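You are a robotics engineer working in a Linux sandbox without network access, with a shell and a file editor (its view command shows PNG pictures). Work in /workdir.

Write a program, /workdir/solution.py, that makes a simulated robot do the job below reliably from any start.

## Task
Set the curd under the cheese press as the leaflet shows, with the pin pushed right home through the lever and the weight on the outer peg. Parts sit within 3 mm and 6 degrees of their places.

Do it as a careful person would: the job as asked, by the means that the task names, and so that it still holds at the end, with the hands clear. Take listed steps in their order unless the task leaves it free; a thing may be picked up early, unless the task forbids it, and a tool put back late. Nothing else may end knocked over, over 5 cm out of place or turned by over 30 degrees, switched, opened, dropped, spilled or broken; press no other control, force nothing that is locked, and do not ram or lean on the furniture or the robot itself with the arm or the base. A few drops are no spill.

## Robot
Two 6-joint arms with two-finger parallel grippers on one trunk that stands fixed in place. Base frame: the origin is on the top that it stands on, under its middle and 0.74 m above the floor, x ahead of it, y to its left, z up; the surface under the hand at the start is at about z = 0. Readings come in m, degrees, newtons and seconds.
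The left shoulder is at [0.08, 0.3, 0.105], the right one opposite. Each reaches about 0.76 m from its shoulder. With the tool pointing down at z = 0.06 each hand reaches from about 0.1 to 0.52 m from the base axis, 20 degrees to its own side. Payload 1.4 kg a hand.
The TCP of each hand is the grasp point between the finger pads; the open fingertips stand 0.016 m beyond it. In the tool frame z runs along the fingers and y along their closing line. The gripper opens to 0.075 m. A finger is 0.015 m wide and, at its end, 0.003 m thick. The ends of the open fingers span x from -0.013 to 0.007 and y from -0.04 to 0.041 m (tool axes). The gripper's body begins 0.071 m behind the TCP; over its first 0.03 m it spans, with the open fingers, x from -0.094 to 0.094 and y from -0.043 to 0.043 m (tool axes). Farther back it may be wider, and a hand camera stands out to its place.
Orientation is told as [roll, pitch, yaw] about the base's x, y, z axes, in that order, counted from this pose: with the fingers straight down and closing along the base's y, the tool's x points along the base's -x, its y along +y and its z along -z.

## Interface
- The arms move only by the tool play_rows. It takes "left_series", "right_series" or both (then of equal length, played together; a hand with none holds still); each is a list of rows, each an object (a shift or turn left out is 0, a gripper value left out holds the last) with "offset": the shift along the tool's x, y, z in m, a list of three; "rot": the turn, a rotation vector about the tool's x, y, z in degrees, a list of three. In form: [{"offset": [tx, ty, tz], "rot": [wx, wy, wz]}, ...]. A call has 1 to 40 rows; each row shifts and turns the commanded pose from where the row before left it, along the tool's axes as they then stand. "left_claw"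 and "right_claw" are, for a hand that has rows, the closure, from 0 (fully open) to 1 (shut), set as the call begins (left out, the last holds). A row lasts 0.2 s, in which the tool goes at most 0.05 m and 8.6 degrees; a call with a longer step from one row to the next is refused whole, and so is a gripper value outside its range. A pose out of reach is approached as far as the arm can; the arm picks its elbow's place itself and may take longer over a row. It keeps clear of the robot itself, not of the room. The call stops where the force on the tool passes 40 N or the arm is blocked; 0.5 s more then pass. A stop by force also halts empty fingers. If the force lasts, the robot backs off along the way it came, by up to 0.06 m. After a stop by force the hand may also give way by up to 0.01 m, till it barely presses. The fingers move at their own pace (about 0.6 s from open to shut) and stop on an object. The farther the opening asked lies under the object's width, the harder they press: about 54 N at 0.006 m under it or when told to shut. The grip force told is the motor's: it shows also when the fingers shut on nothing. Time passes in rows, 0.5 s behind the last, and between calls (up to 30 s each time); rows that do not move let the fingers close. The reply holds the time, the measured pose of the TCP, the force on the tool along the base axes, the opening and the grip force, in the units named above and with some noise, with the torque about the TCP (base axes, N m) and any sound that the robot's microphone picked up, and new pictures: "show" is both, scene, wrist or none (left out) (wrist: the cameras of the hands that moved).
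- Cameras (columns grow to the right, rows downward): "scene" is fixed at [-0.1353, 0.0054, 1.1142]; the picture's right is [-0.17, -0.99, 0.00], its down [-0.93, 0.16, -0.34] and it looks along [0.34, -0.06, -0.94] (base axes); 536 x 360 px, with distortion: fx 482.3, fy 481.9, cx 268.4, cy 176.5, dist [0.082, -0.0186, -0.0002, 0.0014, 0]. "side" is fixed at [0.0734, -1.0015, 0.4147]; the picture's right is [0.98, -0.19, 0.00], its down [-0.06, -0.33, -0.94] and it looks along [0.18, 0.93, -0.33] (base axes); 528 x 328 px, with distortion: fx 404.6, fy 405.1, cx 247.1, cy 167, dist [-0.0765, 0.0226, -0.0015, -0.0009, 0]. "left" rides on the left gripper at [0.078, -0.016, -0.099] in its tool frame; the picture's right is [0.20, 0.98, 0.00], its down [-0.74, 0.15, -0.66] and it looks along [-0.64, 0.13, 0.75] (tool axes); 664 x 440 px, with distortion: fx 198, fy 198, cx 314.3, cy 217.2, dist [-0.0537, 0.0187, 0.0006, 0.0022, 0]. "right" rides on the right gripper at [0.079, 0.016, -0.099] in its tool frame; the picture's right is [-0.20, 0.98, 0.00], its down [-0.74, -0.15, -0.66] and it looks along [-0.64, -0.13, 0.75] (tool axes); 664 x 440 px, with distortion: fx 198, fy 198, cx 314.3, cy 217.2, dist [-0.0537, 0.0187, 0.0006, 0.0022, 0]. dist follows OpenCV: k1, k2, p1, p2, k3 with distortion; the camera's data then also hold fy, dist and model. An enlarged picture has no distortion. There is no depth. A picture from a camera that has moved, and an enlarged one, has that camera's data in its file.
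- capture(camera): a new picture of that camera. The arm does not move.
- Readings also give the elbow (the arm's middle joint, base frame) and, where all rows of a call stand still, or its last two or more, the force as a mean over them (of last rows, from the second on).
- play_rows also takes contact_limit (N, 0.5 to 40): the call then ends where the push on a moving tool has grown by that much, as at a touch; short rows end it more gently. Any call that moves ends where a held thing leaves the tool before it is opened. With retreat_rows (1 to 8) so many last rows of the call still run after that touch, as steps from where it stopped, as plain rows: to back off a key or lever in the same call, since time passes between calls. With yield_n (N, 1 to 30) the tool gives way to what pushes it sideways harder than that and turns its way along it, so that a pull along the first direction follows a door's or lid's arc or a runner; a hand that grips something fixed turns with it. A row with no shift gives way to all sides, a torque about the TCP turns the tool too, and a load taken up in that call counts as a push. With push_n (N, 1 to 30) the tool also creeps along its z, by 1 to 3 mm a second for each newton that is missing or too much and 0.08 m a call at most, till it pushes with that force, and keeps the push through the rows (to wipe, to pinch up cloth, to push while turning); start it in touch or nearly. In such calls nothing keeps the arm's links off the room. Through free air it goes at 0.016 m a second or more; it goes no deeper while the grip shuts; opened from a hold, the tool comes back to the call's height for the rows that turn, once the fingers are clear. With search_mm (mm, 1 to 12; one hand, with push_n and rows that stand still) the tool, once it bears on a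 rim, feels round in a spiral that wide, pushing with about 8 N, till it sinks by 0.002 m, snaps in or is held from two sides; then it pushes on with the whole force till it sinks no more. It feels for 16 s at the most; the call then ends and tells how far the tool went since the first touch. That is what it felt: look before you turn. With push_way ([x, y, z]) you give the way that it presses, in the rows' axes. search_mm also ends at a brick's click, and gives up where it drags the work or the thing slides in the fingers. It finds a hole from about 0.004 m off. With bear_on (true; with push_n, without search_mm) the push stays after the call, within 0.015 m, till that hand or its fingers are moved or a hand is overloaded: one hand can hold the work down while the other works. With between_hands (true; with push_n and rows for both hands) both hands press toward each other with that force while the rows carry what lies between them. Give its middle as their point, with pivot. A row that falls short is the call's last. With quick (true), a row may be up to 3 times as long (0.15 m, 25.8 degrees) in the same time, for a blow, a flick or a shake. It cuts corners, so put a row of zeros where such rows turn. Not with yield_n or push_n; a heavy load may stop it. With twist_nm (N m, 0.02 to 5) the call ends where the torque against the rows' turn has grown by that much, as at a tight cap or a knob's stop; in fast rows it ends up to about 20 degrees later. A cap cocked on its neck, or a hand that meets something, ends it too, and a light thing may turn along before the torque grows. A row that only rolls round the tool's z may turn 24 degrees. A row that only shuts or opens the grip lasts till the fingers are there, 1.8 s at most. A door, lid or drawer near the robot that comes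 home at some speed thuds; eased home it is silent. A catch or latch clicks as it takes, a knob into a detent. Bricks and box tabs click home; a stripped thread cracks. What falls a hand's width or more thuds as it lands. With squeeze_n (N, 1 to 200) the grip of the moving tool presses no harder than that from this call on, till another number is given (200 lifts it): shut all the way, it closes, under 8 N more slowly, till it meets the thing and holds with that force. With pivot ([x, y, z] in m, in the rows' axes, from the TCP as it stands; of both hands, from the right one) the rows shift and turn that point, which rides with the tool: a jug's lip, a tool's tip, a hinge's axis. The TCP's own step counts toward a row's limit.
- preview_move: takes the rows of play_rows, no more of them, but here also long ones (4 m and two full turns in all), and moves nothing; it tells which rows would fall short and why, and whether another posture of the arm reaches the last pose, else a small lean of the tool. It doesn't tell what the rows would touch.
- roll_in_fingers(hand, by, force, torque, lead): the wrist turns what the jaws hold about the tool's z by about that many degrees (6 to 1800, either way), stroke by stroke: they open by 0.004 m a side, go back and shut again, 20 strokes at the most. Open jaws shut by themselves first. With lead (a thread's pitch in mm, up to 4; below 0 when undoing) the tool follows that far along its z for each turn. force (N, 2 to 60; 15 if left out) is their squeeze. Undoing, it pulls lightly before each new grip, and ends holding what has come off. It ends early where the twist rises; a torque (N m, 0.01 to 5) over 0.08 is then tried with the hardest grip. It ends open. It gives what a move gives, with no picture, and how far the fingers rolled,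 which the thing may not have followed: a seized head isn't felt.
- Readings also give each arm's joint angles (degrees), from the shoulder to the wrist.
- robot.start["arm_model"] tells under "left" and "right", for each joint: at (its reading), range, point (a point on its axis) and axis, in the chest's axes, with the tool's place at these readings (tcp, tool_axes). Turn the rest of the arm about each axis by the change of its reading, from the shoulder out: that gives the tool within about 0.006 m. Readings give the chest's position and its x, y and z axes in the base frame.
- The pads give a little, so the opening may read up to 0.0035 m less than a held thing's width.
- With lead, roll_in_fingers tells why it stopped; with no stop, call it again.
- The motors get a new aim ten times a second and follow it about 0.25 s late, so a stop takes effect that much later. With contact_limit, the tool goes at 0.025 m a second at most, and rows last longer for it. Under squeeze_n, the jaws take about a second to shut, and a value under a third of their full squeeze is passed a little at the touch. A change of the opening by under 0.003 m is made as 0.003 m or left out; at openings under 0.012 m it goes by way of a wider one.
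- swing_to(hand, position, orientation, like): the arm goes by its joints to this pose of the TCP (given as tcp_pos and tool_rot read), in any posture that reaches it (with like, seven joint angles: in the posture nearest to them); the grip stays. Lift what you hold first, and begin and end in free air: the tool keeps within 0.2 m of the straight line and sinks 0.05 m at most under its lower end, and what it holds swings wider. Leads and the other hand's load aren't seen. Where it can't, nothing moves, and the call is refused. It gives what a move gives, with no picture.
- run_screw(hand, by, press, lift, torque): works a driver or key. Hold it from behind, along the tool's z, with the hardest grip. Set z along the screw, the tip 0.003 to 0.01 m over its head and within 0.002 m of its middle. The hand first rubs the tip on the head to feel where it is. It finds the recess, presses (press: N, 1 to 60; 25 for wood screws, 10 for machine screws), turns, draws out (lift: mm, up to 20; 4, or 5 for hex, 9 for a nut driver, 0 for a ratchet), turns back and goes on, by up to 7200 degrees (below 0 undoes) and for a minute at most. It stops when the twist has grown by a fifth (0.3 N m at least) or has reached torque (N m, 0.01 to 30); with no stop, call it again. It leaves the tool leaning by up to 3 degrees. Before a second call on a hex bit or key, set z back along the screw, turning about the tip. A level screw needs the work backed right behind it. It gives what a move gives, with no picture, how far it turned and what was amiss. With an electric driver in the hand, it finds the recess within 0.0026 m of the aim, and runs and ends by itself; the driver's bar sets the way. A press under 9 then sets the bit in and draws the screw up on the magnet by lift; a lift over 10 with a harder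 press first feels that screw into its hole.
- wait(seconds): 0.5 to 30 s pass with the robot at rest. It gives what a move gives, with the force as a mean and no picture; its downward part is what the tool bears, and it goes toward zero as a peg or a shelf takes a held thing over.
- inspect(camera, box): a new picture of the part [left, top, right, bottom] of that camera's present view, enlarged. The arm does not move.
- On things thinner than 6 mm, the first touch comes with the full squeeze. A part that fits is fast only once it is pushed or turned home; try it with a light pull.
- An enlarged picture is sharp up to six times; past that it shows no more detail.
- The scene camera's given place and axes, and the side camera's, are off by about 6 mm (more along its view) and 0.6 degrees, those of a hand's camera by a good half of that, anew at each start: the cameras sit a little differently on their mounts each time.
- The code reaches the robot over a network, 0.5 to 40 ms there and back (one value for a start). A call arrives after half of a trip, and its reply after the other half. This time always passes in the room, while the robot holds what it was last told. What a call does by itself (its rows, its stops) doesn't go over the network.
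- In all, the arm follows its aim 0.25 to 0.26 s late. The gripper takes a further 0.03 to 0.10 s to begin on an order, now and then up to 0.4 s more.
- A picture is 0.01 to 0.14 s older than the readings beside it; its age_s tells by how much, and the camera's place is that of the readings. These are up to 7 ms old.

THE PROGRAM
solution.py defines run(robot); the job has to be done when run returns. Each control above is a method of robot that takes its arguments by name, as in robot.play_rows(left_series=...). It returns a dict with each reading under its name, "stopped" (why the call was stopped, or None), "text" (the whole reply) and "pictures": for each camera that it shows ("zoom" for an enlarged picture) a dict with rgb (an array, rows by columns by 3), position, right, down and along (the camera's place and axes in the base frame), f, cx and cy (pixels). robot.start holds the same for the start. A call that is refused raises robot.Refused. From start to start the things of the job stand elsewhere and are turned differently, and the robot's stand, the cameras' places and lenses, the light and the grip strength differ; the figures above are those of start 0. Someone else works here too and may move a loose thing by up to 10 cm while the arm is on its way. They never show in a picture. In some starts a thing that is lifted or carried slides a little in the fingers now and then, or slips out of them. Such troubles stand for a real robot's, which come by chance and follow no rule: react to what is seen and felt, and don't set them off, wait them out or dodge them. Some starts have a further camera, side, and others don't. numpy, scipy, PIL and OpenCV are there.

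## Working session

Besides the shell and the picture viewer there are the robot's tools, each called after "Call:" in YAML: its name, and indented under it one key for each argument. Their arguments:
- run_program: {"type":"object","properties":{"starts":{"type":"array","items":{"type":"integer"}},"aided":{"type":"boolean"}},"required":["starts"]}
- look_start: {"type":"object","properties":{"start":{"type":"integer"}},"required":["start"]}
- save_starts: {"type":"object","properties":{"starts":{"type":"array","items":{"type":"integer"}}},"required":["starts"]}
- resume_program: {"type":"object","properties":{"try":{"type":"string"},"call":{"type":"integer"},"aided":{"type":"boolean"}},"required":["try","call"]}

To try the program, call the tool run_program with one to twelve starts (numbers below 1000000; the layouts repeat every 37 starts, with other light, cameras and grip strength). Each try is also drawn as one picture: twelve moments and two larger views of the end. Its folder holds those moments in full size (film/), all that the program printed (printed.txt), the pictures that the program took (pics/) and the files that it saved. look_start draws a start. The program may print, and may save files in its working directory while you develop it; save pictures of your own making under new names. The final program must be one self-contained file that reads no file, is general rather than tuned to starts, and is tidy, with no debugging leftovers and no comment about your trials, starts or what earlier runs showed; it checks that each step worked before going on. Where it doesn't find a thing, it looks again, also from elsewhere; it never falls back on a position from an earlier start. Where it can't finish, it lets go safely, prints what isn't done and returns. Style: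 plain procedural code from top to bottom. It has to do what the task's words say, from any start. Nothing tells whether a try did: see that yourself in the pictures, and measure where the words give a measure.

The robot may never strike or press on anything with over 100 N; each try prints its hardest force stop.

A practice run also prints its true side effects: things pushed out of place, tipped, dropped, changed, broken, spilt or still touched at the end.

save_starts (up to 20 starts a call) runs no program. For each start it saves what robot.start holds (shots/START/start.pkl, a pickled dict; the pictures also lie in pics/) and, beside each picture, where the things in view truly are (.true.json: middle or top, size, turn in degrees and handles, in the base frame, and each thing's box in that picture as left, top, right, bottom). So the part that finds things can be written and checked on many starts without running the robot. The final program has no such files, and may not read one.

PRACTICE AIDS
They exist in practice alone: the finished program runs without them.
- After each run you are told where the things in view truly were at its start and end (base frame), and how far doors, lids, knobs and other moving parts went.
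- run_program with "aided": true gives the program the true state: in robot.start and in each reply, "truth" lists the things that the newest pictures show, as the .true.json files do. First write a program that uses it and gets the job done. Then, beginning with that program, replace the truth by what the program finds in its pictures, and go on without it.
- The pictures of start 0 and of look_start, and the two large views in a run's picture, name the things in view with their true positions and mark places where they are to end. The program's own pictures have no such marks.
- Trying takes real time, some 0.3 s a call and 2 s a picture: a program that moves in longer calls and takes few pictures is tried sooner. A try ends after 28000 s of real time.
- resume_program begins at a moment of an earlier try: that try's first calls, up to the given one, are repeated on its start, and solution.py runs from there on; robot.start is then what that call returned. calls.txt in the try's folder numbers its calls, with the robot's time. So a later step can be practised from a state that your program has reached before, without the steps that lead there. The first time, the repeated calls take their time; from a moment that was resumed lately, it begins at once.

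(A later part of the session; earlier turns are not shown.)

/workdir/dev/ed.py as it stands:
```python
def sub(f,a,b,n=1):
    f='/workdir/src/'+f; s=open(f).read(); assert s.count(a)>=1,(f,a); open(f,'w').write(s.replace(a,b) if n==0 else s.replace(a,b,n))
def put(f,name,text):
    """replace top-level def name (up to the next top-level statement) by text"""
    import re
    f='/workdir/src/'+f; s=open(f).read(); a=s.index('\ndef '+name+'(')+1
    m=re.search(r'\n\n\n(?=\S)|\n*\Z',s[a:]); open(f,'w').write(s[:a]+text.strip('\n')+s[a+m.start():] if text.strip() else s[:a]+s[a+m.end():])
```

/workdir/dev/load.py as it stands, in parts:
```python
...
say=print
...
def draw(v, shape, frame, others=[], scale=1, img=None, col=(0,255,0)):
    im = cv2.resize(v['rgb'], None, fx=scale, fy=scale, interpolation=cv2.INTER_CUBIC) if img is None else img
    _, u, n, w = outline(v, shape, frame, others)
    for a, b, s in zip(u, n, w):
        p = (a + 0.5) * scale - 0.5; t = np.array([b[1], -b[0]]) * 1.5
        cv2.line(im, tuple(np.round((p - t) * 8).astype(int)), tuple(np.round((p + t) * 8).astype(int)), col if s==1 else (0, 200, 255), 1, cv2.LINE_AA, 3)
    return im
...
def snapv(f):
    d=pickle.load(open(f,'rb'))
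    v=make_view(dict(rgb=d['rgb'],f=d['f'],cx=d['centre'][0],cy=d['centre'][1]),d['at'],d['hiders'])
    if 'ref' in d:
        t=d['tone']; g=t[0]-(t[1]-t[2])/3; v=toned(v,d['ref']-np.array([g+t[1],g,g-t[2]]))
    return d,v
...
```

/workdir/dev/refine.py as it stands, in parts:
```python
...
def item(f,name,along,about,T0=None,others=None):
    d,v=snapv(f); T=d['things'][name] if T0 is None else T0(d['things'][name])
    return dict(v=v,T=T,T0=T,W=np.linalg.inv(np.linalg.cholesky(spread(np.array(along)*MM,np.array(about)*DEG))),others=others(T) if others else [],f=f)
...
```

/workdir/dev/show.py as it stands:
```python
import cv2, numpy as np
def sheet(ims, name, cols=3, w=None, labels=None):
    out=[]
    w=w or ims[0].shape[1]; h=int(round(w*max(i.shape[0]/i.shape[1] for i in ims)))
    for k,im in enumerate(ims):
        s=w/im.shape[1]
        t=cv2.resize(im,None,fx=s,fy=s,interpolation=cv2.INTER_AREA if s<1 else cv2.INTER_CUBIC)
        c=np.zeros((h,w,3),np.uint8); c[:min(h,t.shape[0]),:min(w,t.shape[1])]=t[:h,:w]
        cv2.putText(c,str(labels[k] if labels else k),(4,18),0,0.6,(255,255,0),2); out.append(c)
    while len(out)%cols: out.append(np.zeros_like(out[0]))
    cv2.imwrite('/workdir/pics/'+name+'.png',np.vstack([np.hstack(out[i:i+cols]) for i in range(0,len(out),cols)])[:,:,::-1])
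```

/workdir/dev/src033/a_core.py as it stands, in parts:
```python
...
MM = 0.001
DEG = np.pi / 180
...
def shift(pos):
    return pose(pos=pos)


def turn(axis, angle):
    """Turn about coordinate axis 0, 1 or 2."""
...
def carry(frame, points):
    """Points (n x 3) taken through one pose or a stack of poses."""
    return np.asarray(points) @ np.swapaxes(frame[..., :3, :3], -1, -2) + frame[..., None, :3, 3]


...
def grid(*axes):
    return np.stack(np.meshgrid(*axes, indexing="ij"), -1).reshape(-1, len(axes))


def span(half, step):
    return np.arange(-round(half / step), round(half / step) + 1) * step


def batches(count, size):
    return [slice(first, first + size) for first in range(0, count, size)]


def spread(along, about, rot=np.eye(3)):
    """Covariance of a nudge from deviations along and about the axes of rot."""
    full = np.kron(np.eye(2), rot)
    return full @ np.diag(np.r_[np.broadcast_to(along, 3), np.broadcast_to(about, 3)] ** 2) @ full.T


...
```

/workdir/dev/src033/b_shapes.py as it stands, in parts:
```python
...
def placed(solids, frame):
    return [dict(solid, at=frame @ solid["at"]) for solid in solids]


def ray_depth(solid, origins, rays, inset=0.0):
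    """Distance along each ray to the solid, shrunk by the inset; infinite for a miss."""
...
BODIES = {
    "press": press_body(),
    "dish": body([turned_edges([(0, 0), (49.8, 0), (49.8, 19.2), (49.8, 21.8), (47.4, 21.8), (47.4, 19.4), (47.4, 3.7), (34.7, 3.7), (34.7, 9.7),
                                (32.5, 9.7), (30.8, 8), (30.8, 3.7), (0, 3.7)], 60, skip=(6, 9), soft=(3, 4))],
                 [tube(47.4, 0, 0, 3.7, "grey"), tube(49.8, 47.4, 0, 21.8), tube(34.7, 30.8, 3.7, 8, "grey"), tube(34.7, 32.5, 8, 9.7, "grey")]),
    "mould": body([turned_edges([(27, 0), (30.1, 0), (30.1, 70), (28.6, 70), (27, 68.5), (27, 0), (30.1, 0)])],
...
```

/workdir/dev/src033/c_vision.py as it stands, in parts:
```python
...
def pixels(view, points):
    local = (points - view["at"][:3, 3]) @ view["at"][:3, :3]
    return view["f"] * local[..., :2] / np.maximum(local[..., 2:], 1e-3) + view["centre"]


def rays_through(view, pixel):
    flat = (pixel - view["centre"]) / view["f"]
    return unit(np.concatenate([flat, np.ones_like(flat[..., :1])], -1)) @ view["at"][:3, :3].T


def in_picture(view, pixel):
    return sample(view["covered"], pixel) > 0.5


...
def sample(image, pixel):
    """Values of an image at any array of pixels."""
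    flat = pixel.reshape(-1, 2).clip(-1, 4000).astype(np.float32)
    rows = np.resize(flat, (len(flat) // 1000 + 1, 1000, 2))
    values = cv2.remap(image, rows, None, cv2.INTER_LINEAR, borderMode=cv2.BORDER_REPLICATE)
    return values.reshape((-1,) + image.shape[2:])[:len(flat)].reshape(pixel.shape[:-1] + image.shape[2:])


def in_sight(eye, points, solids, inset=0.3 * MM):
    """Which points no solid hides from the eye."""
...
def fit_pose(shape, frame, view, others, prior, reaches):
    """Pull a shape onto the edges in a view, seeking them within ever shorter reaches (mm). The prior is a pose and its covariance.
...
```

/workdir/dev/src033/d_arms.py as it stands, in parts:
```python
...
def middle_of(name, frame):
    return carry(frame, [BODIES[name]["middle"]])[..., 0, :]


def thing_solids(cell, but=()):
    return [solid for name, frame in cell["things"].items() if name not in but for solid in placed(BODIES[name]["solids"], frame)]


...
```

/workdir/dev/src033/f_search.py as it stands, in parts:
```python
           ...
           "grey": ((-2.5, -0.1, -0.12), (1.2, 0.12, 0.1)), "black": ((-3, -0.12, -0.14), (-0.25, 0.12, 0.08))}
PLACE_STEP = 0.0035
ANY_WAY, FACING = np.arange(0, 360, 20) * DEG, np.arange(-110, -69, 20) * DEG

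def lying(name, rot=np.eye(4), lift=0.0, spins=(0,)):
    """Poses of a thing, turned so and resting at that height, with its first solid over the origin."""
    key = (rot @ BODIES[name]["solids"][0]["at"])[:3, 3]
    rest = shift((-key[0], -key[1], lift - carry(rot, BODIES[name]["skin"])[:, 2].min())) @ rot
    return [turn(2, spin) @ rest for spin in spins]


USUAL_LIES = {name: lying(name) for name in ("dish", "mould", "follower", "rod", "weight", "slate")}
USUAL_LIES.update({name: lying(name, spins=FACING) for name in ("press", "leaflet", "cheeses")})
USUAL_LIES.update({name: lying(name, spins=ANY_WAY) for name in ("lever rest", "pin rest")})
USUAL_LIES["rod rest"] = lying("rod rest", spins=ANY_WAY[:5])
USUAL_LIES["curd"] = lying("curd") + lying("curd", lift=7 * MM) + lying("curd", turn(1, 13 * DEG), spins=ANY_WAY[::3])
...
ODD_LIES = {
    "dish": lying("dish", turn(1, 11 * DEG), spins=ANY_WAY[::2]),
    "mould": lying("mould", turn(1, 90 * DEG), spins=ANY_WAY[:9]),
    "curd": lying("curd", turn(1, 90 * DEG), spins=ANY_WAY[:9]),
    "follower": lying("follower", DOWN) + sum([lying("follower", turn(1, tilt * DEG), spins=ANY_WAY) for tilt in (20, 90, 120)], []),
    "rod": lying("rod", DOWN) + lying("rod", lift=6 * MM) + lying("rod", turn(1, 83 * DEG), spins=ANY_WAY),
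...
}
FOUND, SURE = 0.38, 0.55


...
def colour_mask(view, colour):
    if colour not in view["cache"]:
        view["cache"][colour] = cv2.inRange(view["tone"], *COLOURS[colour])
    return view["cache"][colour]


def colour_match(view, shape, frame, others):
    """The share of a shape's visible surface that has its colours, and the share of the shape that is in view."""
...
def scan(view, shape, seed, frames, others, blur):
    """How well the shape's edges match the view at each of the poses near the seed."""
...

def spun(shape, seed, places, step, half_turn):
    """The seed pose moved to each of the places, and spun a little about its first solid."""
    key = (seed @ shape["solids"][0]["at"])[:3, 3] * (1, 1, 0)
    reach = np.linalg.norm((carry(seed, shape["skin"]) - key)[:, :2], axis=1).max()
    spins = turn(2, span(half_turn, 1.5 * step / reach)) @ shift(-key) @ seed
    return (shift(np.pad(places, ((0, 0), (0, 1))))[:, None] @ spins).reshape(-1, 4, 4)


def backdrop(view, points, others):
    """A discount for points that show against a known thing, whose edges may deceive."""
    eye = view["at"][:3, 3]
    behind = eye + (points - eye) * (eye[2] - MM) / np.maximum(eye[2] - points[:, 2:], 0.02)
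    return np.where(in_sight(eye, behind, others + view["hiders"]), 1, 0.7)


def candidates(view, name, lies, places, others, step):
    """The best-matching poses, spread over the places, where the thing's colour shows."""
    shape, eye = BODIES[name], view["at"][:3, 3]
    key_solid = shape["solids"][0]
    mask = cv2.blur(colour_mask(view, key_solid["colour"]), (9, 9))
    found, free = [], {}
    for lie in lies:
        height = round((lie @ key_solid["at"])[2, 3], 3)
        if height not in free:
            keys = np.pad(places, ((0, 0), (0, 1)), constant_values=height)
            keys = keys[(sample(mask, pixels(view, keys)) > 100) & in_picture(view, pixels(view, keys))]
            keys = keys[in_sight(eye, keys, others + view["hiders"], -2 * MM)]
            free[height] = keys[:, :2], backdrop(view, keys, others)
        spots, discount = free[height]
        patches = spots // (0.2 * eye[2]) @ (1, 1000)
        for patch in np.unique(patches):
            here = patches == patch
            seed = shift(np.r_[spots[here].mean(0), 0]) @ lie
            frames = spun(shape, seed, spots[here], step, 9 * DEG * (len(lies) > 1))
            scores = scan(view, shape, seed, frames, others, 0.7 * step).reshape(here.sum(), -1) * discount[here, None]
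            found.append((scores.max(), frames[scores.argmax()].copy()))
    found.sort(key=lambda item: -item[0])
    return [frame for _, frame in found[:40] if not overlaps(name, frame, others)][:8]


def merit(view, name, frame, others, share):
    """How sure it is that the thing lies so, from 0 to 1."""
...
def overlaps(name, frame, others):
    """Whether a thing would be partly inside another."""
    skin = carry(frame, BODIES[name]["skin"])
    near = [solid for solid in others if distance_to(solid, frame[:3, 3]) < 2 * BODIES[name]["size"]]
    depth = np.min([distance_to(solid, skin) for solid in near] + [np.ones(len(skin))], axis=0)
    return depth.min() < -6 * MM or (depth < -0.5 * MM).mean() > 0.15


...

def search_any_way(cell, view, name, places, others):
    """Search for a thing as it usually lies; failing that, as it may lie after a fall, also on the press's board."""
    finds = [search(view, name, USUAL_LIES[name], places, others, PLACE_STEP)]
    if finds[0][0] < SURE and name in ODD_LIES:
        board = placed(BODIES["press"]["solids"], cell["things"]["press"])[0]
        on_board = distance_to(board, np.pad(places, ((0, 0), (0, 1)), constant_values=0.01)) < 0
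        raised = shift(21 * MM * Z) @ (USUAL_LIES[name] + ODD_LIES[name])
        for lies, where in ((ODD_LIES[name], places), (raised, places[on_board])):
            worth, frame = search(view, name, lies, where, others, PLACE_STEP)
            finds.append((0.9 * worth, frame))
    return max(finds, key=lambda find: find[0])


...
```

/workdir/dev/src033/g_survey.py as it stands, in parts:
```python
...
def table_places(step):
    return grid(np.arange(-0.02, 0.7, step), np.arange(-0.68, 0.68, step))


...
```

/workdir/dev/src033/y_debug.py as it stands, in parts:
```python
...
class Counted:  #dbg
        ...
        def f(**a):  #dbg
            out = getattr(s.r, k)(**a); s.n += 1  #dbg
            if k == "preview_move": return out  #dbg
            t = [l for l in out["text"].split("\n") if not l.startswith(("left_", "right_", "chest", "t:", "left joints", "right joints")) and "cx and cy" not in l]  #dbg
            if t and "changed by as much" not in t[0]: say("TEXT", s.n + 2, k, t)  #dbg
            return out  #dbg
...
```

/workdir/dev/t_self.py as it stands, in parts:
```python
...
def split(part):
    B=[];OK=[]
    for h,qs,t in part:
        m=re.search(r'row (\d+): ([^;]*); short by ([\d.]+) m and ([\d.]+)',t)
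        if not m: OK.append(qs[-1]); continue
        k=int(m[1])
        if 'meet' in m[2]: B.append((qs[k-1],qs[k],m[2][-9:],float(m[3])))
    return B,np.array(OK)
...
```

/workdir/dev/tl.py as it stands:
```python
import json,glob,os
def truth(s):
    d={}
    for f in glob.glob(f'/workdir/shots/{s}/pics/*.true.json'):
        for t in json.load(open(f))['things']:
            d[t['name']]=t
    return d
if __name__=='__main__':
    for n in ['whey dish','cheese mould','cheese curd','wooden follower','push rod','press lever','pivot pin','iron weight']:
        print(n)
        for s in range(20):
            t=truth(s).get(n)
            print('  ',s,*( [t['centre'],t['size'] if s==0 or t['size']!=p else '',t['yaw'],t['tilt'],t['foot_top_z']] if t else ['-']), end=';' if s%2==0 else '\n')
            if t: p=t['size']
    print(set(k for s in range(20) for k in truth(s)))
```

```bash
cd /workdir/dev; cp -r ../src src034; python - <<'E'
from ed import *
sub('f_search.py','''FOUND, SURE = 0.38, 0.55
''','''LEANING_LIES = {name: sum([lying(name, turn(1, tilt * DEG), spins=ANY_WAY if tilt % 180 else [0]) for tilt in range(0, most + 1, 10)], [])
                for name, most in dict(dish=50, mould=90, curd=90, follower=180, rod=180, pin=150, weight=180).items()}
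LEANING_LIES["lever"] = sum([lying("lever", turn(1, pitch) @ turn(0, roll), spins=np.arange(0, 360, 10) * DEG)
                             for pitch, roll in grid(span(12, 4), span(70, 70)) * DEG], [])
FOUND, SURE = 0.38, 0.55
''')
put('f_search.py','spun','''
def spun(shape, seed, places, step, half_turn):
    """The seed pose with its first solid moved to each of the places, and spun a little about it."""
    key = (seed @ shape["solids"][0]["at"])[:3, 3]
    reach = np.linalg.norm((carry(seed, shape["skin"]) - key)[:, :2], axis=1).max()
    spins = turn(2, span(half_turn, 1.5 * step / reach)) @ shift(-key) @ seed
    return (shift(places)[:, None] @ spins).reshape(-1, 4, 4)


def depths_over(solids, places, height, way, inset=0.0):
    """How far it is to the nearest solid, straight up or down from this height over each place."""
    starts, depths = np.pad(places, ((0, 0), (0, 1)), constant_values=height), np.full(len(places), np.inf)
    for solid in solids:
        near = np.linalg.norm(places - solid["at"][:2, 3], axis=1) < solid["size"] - inset
        depths[near] = np.minimum(depths[near], ray_depth(solid, starts[near], way, inset) - inset)
    return depths


def relief(solids):
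    """The height of the things on the table, as an image with a pixel for each step of the search."""
    places = grid(np.arange(400), np.arange(220))[:, ::-1] * PLACE_STEP + TABLE[0]
    return (0.12 - depths_over(solids, places, 0.12, -Z, -MM)).clip(0).reshape(400, 220).astype(np.float32)


def perches(name, lie, places, ground):
    """The places, with heights, at which a part that lies so is borne at both its ends."""
    skin = carry(lie, BODIES[name]["skin"])
    below = grid(*[np.arange(low, high, PLACE_STEP) for low, high in zip(skin.min(0)[:2], skin.max(0)[:2])])
    underside = depths_over(placed(BODIES[name]["solids"], lie), below, 0, Z)
    ahead = (below - middle_of(name, lie)[:2]) @ np.cross(lie[:3, 1] + lie[:3, 2] * (name == "lever") * 0, Z)[:2]
    lifts = []
    for half in (ahead > 0, ahead <= 0):
        half &= np.isfinite(underside)
        heights = [sample(ground, (places[batch, None] + below[half] - TABLE[0]) / PLACE_STEP) for batch in batches(len(places), 2000)]
        lifts.append((np.vstack(heights) - underside[half]).max(1))
    lift = np.maximum(*lifts)
    return np.c_[places, lift][(abs(lifts[0] - lifts[1]) < 4 * MM) & (lift < 0.1)]
''')
put('f_search.py','candidates','''
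def candidates(view, name, lies, places, others, step, ground):
    """The best-matching poses, spread over the places, where the thing's colour shows."""
    shape, eye = BODIES[name], view["at"][:3, 3]
    key_solid = shape["solids"][0]
    mask = cv2.blur(colour_mask(view, key_solid["colour"]), (9, 9))
    found, free = [], {}
    for lie in lies:
        height = round((lie @ key_solid["at"])[2, 3], 3)
        if height not in free or ground is not None:
            keys = height * Z + (np.pad(places, ((0, 0), (0, 1))) if ground is None else perches(name, lie, places, ground))
            keys = keys[(sample(mask, pixels(view, keys)) > 100) & in_picture(view, pixels(view, keys))]
            keys = keys[in_sight(eye, keys, others + view["hiders"], -2 * MM)]
            free[height] = keys, backdrop(view, keys, others)
        keys, discount = free[height]
        patches = keys // (0.2 * eye[2]) @ (1, 100, 10000)
        for patch in np.unique(patches):
            here = patches == patch
            seed = shift(np.r_[keys[here, :2].mean(0), keys[here, 2].max() - height]) @ lie
            frames = spun(shape, seed, keys[here], step, 9 * DEG * (len(lies) > 1))
            scores = scan(view, shape, seed, frames, others, 0.7 * step).reshape(here.sum(), -1) * discount[here, None]
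            found.append((scores.max(), frames[scores.argmax()].copy()))
    found.sort(key=lambda item: -item[0])
    return [frame for _, frame in found[:40] if not overlaps(name, frame, others)][:8]
''')
put('f_search.py','search','''
def search(view, name, lies, places, others, step, ground=None):
    """The likeliest pose of a thing that lies in one of these ways at one of the places, on the table or the given ground, and its merit."""
    shape, best, leeway = BODIES[name], (0, None), 1 if ground is None else 2.5
    for frame in candidates(view, name, lies, places, others, step, ground):
        key = (frame @ shape["solids"][0]["at"])[:3, 3]
        frames = spun(shape, frame, key + grid(span(step, step / 3), span(step, step / 3), [0]), step / 3, 2 * DEG)
        frame = frames[scan(view, shape, frame, frames, others, step / 4).argmax()]
        prior = frame, spread(np.array([5, 5, 1.5 * leeway]) * MM, np.array([2 * leeway, 2 * leeway, 5]) * DEG)
        frame, _, share = fit_pose(shape, frame, view, others, prior, (3, 2.5) * (ground is not None) + (2, 1.5, 1))
        best = max(best, (merit(view, name, frame, others, share), frame), key=lambda item: item[0])
    return best
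''')
put('f_search.py','search_any_way','''
def search_any_way(view, name, places, others):
    """Search for a thing as it usually lies; failing that, as it may lie after a fall, also on other things or against them."""
    finds = [search(view, name, USUAL_LIES[name], places, others, PLACE_STEP)]
    if finds[0][0] < SURE and name in ODD_LIES:
        ground, reach = relief(others), int(BODIES[name]["size"] / PLACE_STEP)
        uneven = sample(cv2.dilate(ground, np.ones((2 * reach + 1,) * 2)), (places - TABLE[0]) / PLACE_STEP) > 0
        for lies, where, on in ((ODD_LIES[name], places, None), (LEANING_LIES[name], places[uneven], ground)):
            t0 = time.time()  #dbg
            worth, frame = search(view, name, lies, where, others, PLACE_STEP, on)
            finds.append((0.9 * worth, frame))
            say("  odd", name, round(finds[0][0], 2), round(0.9 * worth, 2), len(where), round(time.time() - t0, 1))  #dbg
    return max(finds, key=lambda find: find[0])
''')
sub('f_search.py','PLACE_STEP = 0.0035\n','TABLE, PLACE_STEP = np.array([(-0.02, -0.68), (0.7, 0.68)]), 0.0035\n')
sub('g_survey.py','grid(np.arange(-0.02, 0.7, step), np.arange(-0.68, 0.68, step))','grid(*[np.arange(low, high, step) for low, high in TABLE.T])')
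sub('g_survey.py','search_any_way(cell, view','search_any_way(view'); sub('h_hand.py','search_any_way(cell, view','search_any_way(view')
sub('f_search.py','np.cross(lie[:3, 1] + lie[:3, 2] * (name == "lever") * 0, Z)[:2]','(lie[:3, 0] if name == "lever" else np.cross(lie[:3, 1], Z))[:2]')
E
cat > t_lean.py <<'E'
from load import *
# t_lean.py run:start:snapnumber ...
ims=[];labs=[]
for a in sys.argv[1:]:
    r,s,k=a.split(':'); d=f'/workdir/runs/{r}_start{s}'; f=glob.glob(f'{d}/v{int(k):03d}_*.pkl')[0]
    D,v=snapv(f); name=f.split('_')[-1][:-4]
    sv=[x for x in sorted(glob.glob(d+'/v*_survey.pkl')) if x<f][-1]; things=pickle.load(open(sv,'rb'))['things']
    others=thing_solids(dict(things=things),[name]); P=table_places(PLACE_STEP)
    px=pixels(v,np.pad(P,((0,0),(0,1)),constant_values=0.02)); e=v['at'][:3,3]; c=rays_through(v,np.array(v['rgb'].shape[1::-1])/2); c=(e-c*e[2]/c[2])[:2]
    P=P[in_picture(v,px)&(np.linalg.norm(P-c,axis=1)<0.2)]
    t0=time.time(); w,T=search_any_way(v,name,P,others)
    print(a,name,round(w,2),None if T is None else (middle_of(name,T)*1000).round(),None if T is None else T[:3,2],'%.0fs'%(time.time()-t0),flush=True)
    ims.append(draw(v,BODIES[name],T,others) if T is not None else v['rgb']); labs.append(a)
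sheet(ims,'a',cols=3,w=440,labels=labs)
E
python t_lean.py 035:82:60 035:82:62 035:85:95 035:85:96 035:86:28 035:86:29 035:87:96 035:87:97 035:83:114
```

```text
  odd follower 0 0.0 8505 2.1
  odd follower 0 0.43 5480 19.3
035:82:60 follower 0.43 [342. -36.  41.] [ 0.17 -0.3  -0.94] 22s
  odd follower 0 0.0 4 0.0Traceback (most recent call last):
  File "/workdir/dev/t_lean.py", line 11, in <module>
    t0=time.time(); w,T=search_any_way(v,name,P,others)
                        ~~~~~~~~~~~~~~^^^^^^^^^^^^^^^^^
  File "/workdir/src/f_search.py", line 202, in search_any_way
    worth, frame = search(view, name, lies, where, others, PLACE_STEP, on)
                   ~~~~~~^^^^^^^^^^^^^^^^^^^^^^^^^^^^^^^^^^^^^^^^^^^^^^^^^
  File "/workdir/src/f_search.py", line 184, in search
    for frame in candidates(view, name, lies, places, others, step, ground):
                 ~~~~~~~~~~^^^^^^^^^^^^^^^^^^^^^^^^^^^^^^^^^^^^^^^^^^^^^^^^
  File "/workdir/src/f_search.py", line 148, in candidates
    keys = height * Z + (np.pad(places, ((0, 0), (0, 1))) if ground is None else perches(name, lie, places, ground))
                                                                                 ~~~~~~~^^^^^^^^^^^^^^^^^^^^^^^^^^^
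  File "/workdir/src/f_search.py", line 127, in perches
    lifts.append((np.vstack(heights) - underside[half]).max(1))
                  ~~~~~~~~~^^^^^^^^^
    return _nx.concatenate(arrs, 0, dtype=dtype, casting=casting)
           ~~~~~~~~~~~~~~~^^^^^^^^^^^^^^^^^^^^^^^^^^^^^^^^^^^^^^^
ValueError: need at least one array to concatenate
```

View /workdir/pics/a.png

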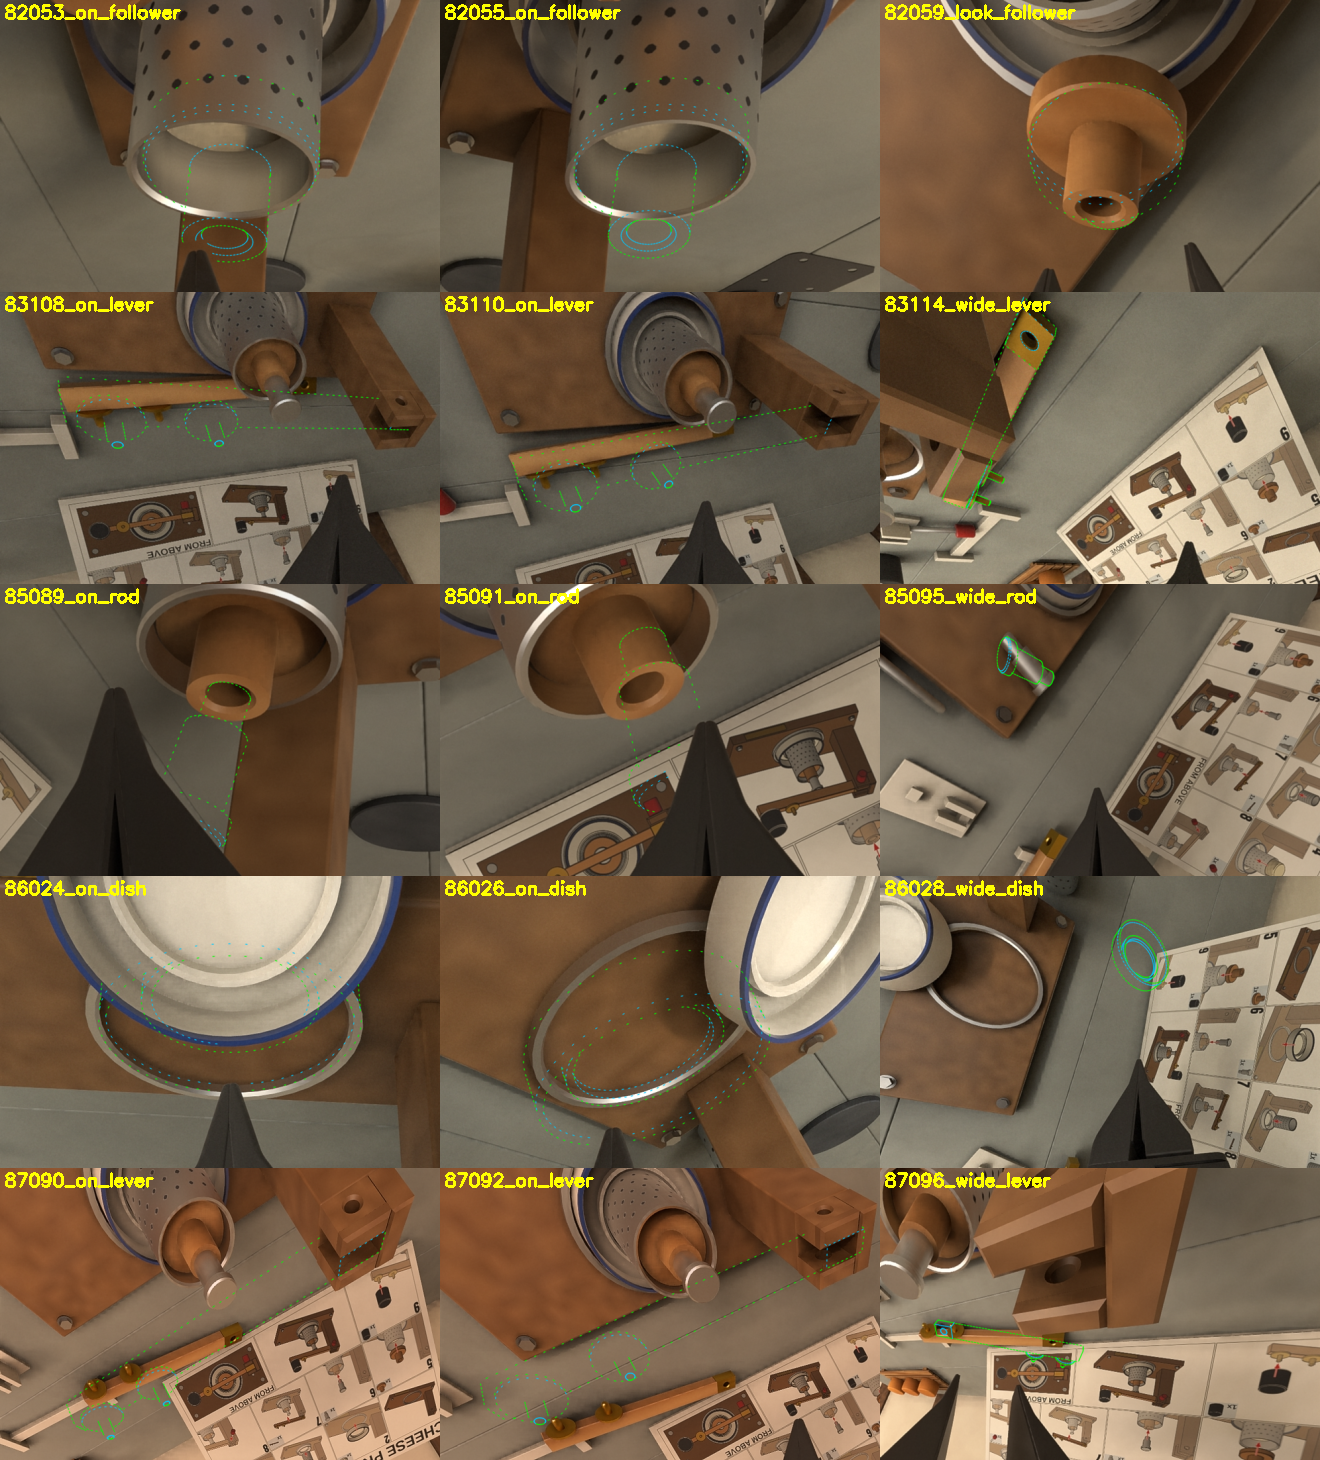

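```bash
cd /workdir/dev; python - <<'E'
from ed import *
sub('f_search.py','''        heights = [sample(ground, (places[batch, None] + below[half] - TABLE[0]) / PLACE_STEP) for batch in batches(len(places), 2000)]
        lifts.append((np.vstack(heights) - underside[half]).max(1))
''','''        lifts.append(np.concatenate([(sample(ground, (some[:, None] + below[half] - TABLE[0]) / PLACE_STEP) - underside[half]).max(1)
                                     for some in np.array_split(places, 1 + len(places) // 2000)]))
''')
s=open('t_lean.py').read()
s=s.replace("c=rays_through(v,np.array(v['rgb'].shape[1::-1])/2); c=(e-c*e[2]/c[2])[:2]","c=TRUE[s]").replace("ims=[];","TRUE={'82':(.343,-.038),'85':(.34,-.181),'86':(.221,-.085),'83':(.349,.035),'87':(.49,-.08)}\nims=[];").replace("<0.2)","<0.17)")
open('t_lean.py','w').write(s)
E
python t_lean.py 035:82:60 035:82:62 035:85:95 035:85:96 035:86:28 035:86:29 035:87:96 035:87:97 035:83:114 && echo ok
```

```text
  odd follower 0 0.0 6217 1.9
  odd follower 0 0.43 4021 14.0
035:82:60 follower 0.43 [342. -36.  41.] [ 0.17 -0.3  -0.94] 16s
  odd follower 0 0.27 6555 6.3
  odd follower 0 0.59 4488 49.6
035:82:62 follower 0.59 [344. -40.  50.] [ 0.39 -0.55  0.74] 56s
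  odd rod 0.25 0.33 4473 1.7
  odd rod 0.25 0.41 2341 12.8
035:85:95 rod 0.41 [ 311. -254.   36.] [-0.31  0.08 -0.95] 15s
  odd rod 0.01 0.0 5247 0.4
  odd rod 0.01 0.33 3606 5.4
035:85:96 rod 0.33 [278. -56.  54.] [-0.23 -0.25  0.94] 6s
  odd dish 0 0.2 3137 0.4
  odd dish 0 0.46 3137 6.7
035:86:28 dish 0.46 [222. -84.  28.] [-0.32 -0.01  0.95] 7s
  odd dish 0.15 0.19 5976 1.4
  odd dish 0.15 0.69 3811 8.0
035:86:29 dish 0.69 [222. -86.  30.] [-0.38 -0.05  0.92] 10s
  odd lever 0.22 0.34 7381 3.2
  odd lever 0.22 0.3 7381 85.5
035:87:96 lever 0.34 [496. -79.  12.] [ 0.89 -0.31  0.34] 90s
  odd lever 0.27 0.51 7406 1.7
  odd lever 0.27 0.54 7406 78.2
035:87:97 lever 0.54 [497. -72.  19.] [ 0.92 -0.23  0.32] 81s
  odd lever 0.23 0.38 5423 1.4
  odd lever 0.23 0.41 5423 60.1
035:83:114 lever 0.41 [348.  36.  12.] [0.95 0.09 0.3 ] 62s
ok
```

View /workdir/pics/a.png

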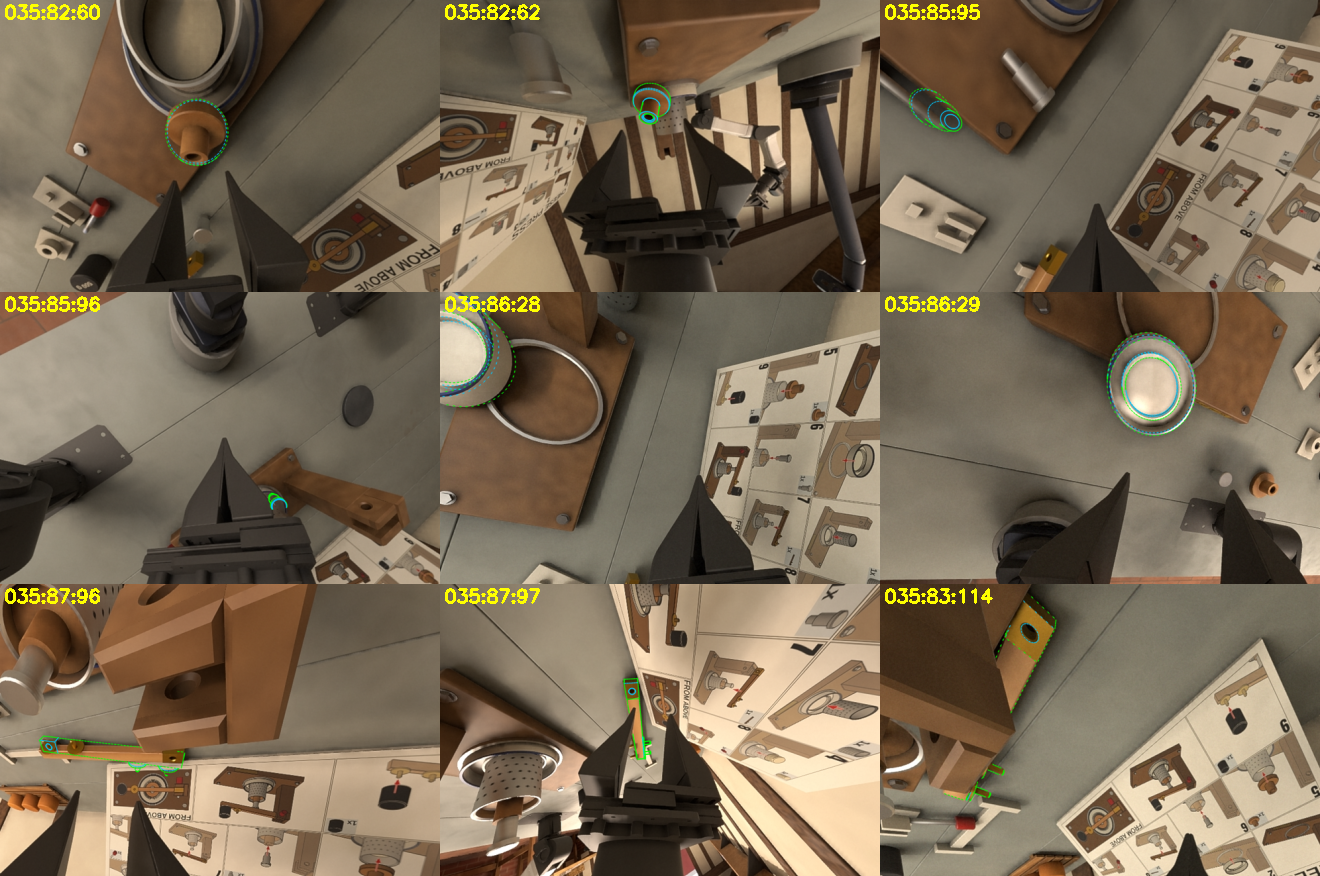

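```bash
cd /workdir/dev; cat > t_r85.py <<'E'
from load import *
d='/workdir/runs/035_start85'; D,v=snapv(d+'/v095_wide_rod.pkl')
things=pickle.load(open([x for x in sorted(glob.glob(d+'/v*_survey.pkl')) if x<d+'/v095'][-1],'rb'))['things']; others=thing_solids(dict(things=things),['rod'])
best=[]
for lie in lying('rod',turn(1,83*DEG),20*MM,np.arange(0,360,10)*DEG):
    T=shift(np.array([.34,-.181,0])-middle_of('rod',lie)*(1,1,0))@lie
    F,_,sh=fit_pose(BODIES['rod'],T,v,others,(T,spread(3*MM,5*DEG)),(4,3,2,1.5,1)); best.append((sh,F))
sh,F=max(best,key=lambda b:b[0]); print(sh,middle_of('rod',F),F[:3,2],colour_match(v,BODIES['rod'],F,others),scan(v,BODIES['rod'],F,F[None],others,MM),merit(v,'rod',F,others,sh))
for z in (3,7,12,20,30,41): print(z,sample(v['tone'],pixels(v,carry(F,[[0,0,z*MM]]))))
print(sample(v['tone'],pixels(v,np.array([[.33,-.12,.02],[.42,-.2,0]]))))
# tones of the true rod, over all good looks
vals=[]
for f in sorted(glob.glob('/workdir/runs/03[345]_start*/v*_look_rod.pkl'))[::4]:
    D,w=snapv(f); vals.append(np.median(sample(w['tone'],pixels(w,carry(D['things']['rod'],[[0,0,z*MM] for z in (18,24,30,36,42)]))),0))
print(np.percentile(vals,[0,10,50,90,100],axis=0))
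E
python t_r85.py
```

```text
0.502127659574468 [ 0.34 -0.18  0.03] [ 0.99 -0.14  0.09] (np.float64(0.8631494804156675), np.float64(1.0)) [0.41] 0.3335879403743727
3 [[-0.08  0.04 -0.02]]
7 [[-0.07  0.03 -0.03]]
12 [[-0.03  0.02 -0.05]]
20 [[ 0.19  0.02 -0.04]]
30 [[ 0.2   0.02 -0.04]]
41 [[ 0.24  0.02 -0.04]]
[[-0.09  0.08  0.05]
 [-0.02 -0.01  0.  ]]
[[-0.27 -0.03 -0.03]
 [-0.13 -0.02 -0.02]
 [-0.05 -0.   -0.01]
 [ 0.05  0.02  0.01]
 [ 0.1   0.06  0.04]]
```

```bash
cd /workdir/dev; cat >> t_r85.py <<'E'
im=draw(v,BODIES['rod'],F,others,scale=5); c=(pixels(v,middle_of('rod',F)[None])[0]*5).astype(int)
raw=cv2.resize(v['rgb'],None,fx=5,fy=5,interpolation=cv2.INTER_CUBIC)
sheet([x[c[1]-330:c[1]+330,c[0]-330:c[0]+330] for x in (raw,im)],'a',cols=2,w=480)
E
python t_r85.py >/dev/null
```

```text
(no output)
```

View /workdir/pics/a.png

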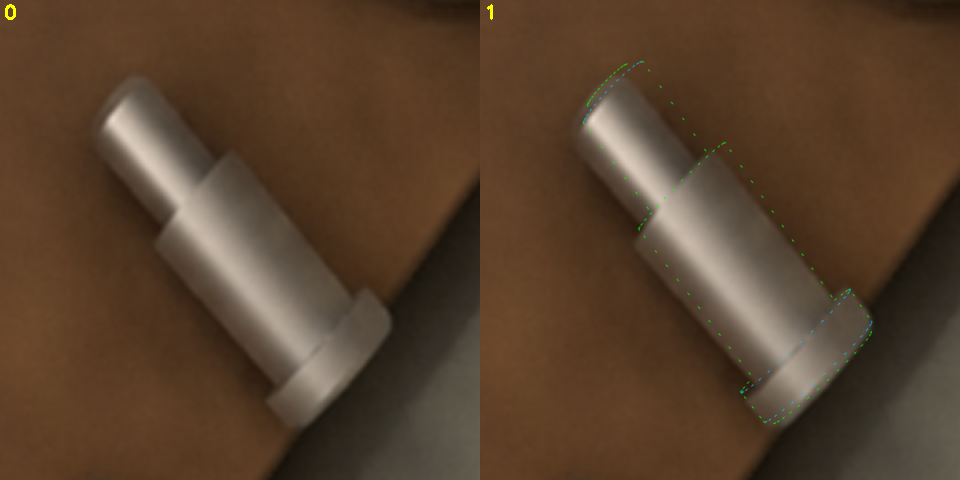

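```bash
cd /workdir/dev; python - <<'E'
from ed import *
sub('f_search.py','''        frame, _, share = fit_pose(shape, frame, view, others, prior, (3, 2.5) * (ground is not None) + (2, 1.5, 1))
''','''        frame, _, share = fit_pose(shape, frame, view, others, prior, (2, 1.5, 1) + (1, 1) * (ground is not None))
''')
sub('f_search.py','''spins=np.arange(0, 360, 10) * DEG)
                             for pitch, roll in grid(span(12, 4), span(70, 70)) * DEG], [])''','''spins=ANY_WAY)
                             for pitch, roll in grid(span(8, 4), span(70, 35)) * DEG], [])''')
sub('f_search.py','''        for lies, where, on in ((ODD''','''        mask = colour_mask(view, BODIES[name]["solids"][0]["colour"])
        uneven &= np.any([sample(mask, pixels(view, np.c_[places, np.full(len(places), z)])) for z in np.arange(0.01, 0.12, 0.01)], axis=0)
        for lies, where, on in ((ODD''')
s=open('t_r85.py').read().replace('(4,3,2,1.5,1)','(2,1.5,1,1)').split('# tones')[0]; open('t_r85.py','w').write(s)
E
python t_r85.py | head -1; python t_lean.py 035:82:60 035:82:64 035:85:95 035:86:28 035:86:29 035:87:96 035:87:97 035:87:99 035:83:114 && echo ok
```

```text
0.4851063829787234 [ 0.34 -0.18  0.03] [ 0.99 -0.14  0.08] (np.float64(0.8603071107961257), np.float64(0.9886363636363636)) [0.36] 0.3092114185946054
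  odd follower 0 0.0 6217 1.6
  odd follower 0 0.43 1502 9.8
035:82:60 follower 0.43 [342. -36.  41.] [ 0.16 -0.3  -0.94] 12s
  odd follower 0.18 0.0 3463 2.1
  odd follower 0.18 0.33 1628 11.9
035:82:64 follower 0.33 [339. -38.  41.] [ 0.07 -0.2  -0.98] 14s
  odd rod 0.25 0.33 4473 1.9
  odd rod 0.25 0.42 2069 13.2
035:85:95 rod 0.42 [ 311. -254.   36.] [-0.31  0.08 -0.95] 16s
  odd dish 0 0.2 3137 0.4
  odd dish 0 0.46 1948 4.5
035:86:28 dish 0.46 [222. -84.  28.] [-0.32 -0.01  0.95] 5s
  odd dish 0.15 0.19 5976 1.7
  odd dish 0.15 0.7 3350 8.6
035:86:29 dish 0.7 [222. -87.  29.] [-0.38 -0.04  0.92] 11s
  odd lever 0.22 0.34 7381 2.6
  odd lever 0.22 0.25 1928 18.1
035:87:96 lever 0.34 [496. -79.  12.] [ 0.89 -0.31  0.34] 22s
  odd lever 0.27 0.51 7406 1.7
  odd lever 0.27 0.51 621 6.6
035:87:97 lever 0.51 [498. -68.  20.] [ 0.92 -0.23  0.33] 9s
  odd lever 0.35 0.47 6388 2.5
  odd lever 0.35 0.47 635 8.2
035:87:99 lever 0.47 [499. -77.  12.] [ 0.9  -0.22  0.37] 12s
  odd lever 0.23 0.38 5423 1.7
  odd lever 0.23 0.42 733 8.5
035:83:114 lever 0.42 [347.  38.  14.] [0.95 0.09 0.32] 11s
ok
```

```bash
cd /workdir/dev; python - <<'E'
from ed import *
sub('f_search.py','''    return [frame for _, frame in found[:40] if not overlaps(name, frame, others)][:8]''','''    return [frame for _, frame in found[:40 + len(lies) // 4] if not overlaps(name, frame, others)][:8 + len(lies) // 8]''')
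E
python t_lean.py 035:82:60 035:82:64 035:85:95 035:87:96 035:87:97 035:87:99 && echo ok; python - <<'E'
from load import *
for k in (96,97,99,100,101):
    f=glob.glob(f'/workdir/runs/035_start87/v{k:03d}_*.pkl')[0]
fs=[glob.glob(f'/workdir/runs/035_start87/v{k:03d}_*.pkl')[0] for k in (90,92,98,100)]
sheet([snapv(f)[1]['rgb'] for f in fs],'a',cols=2,w=560)
E
```

```text
  odd follower 0 0.0 6217 2.0
  odd follower 0 0.59 1502 12.9
035:82:60 follower 0.59 [342. -38.  52.] [ 0.38 -0.59  0.71] 15s
  odd follower 0.18 0.0 3463 2.0
  odd follower 0.18 0.68 1628 12.6
035:82:64 follower 0.68 [342. -38.  51.] [ 0.38 -0.59  0.72] 15s
  odd rod 0.25 0.33 4473 1.8
  odd rod 0.25 0.42 2069 12.5
035:85:95 rod 0.42 [ 311. -254.   36.] [-0.31  0.08 -0.95] 15s
  odd lever 0.22 0.34 7381 3.0
  odd lever 0.22 0.31 1928 19.7
035:87:96 lever 0.34 [491. -76.  13.] [ 0.91 -0.23  0.34] 24s
  odd lever 0.27 0.51 7406 2.1
  odd lever 0.27 0.54 621 8.7
035:87:97 lever 0.54 [497. -73.  19.] [ 0.92 -0.23  0.32] 12s
  odd lever 0.35 0.47 6388 2.5
  odd lever 0.35 0.55 635 9.7
035:87:99 lever 0.55 [477. -68.  21.] [-0.94  0.28  0.21] 13s
ok
```

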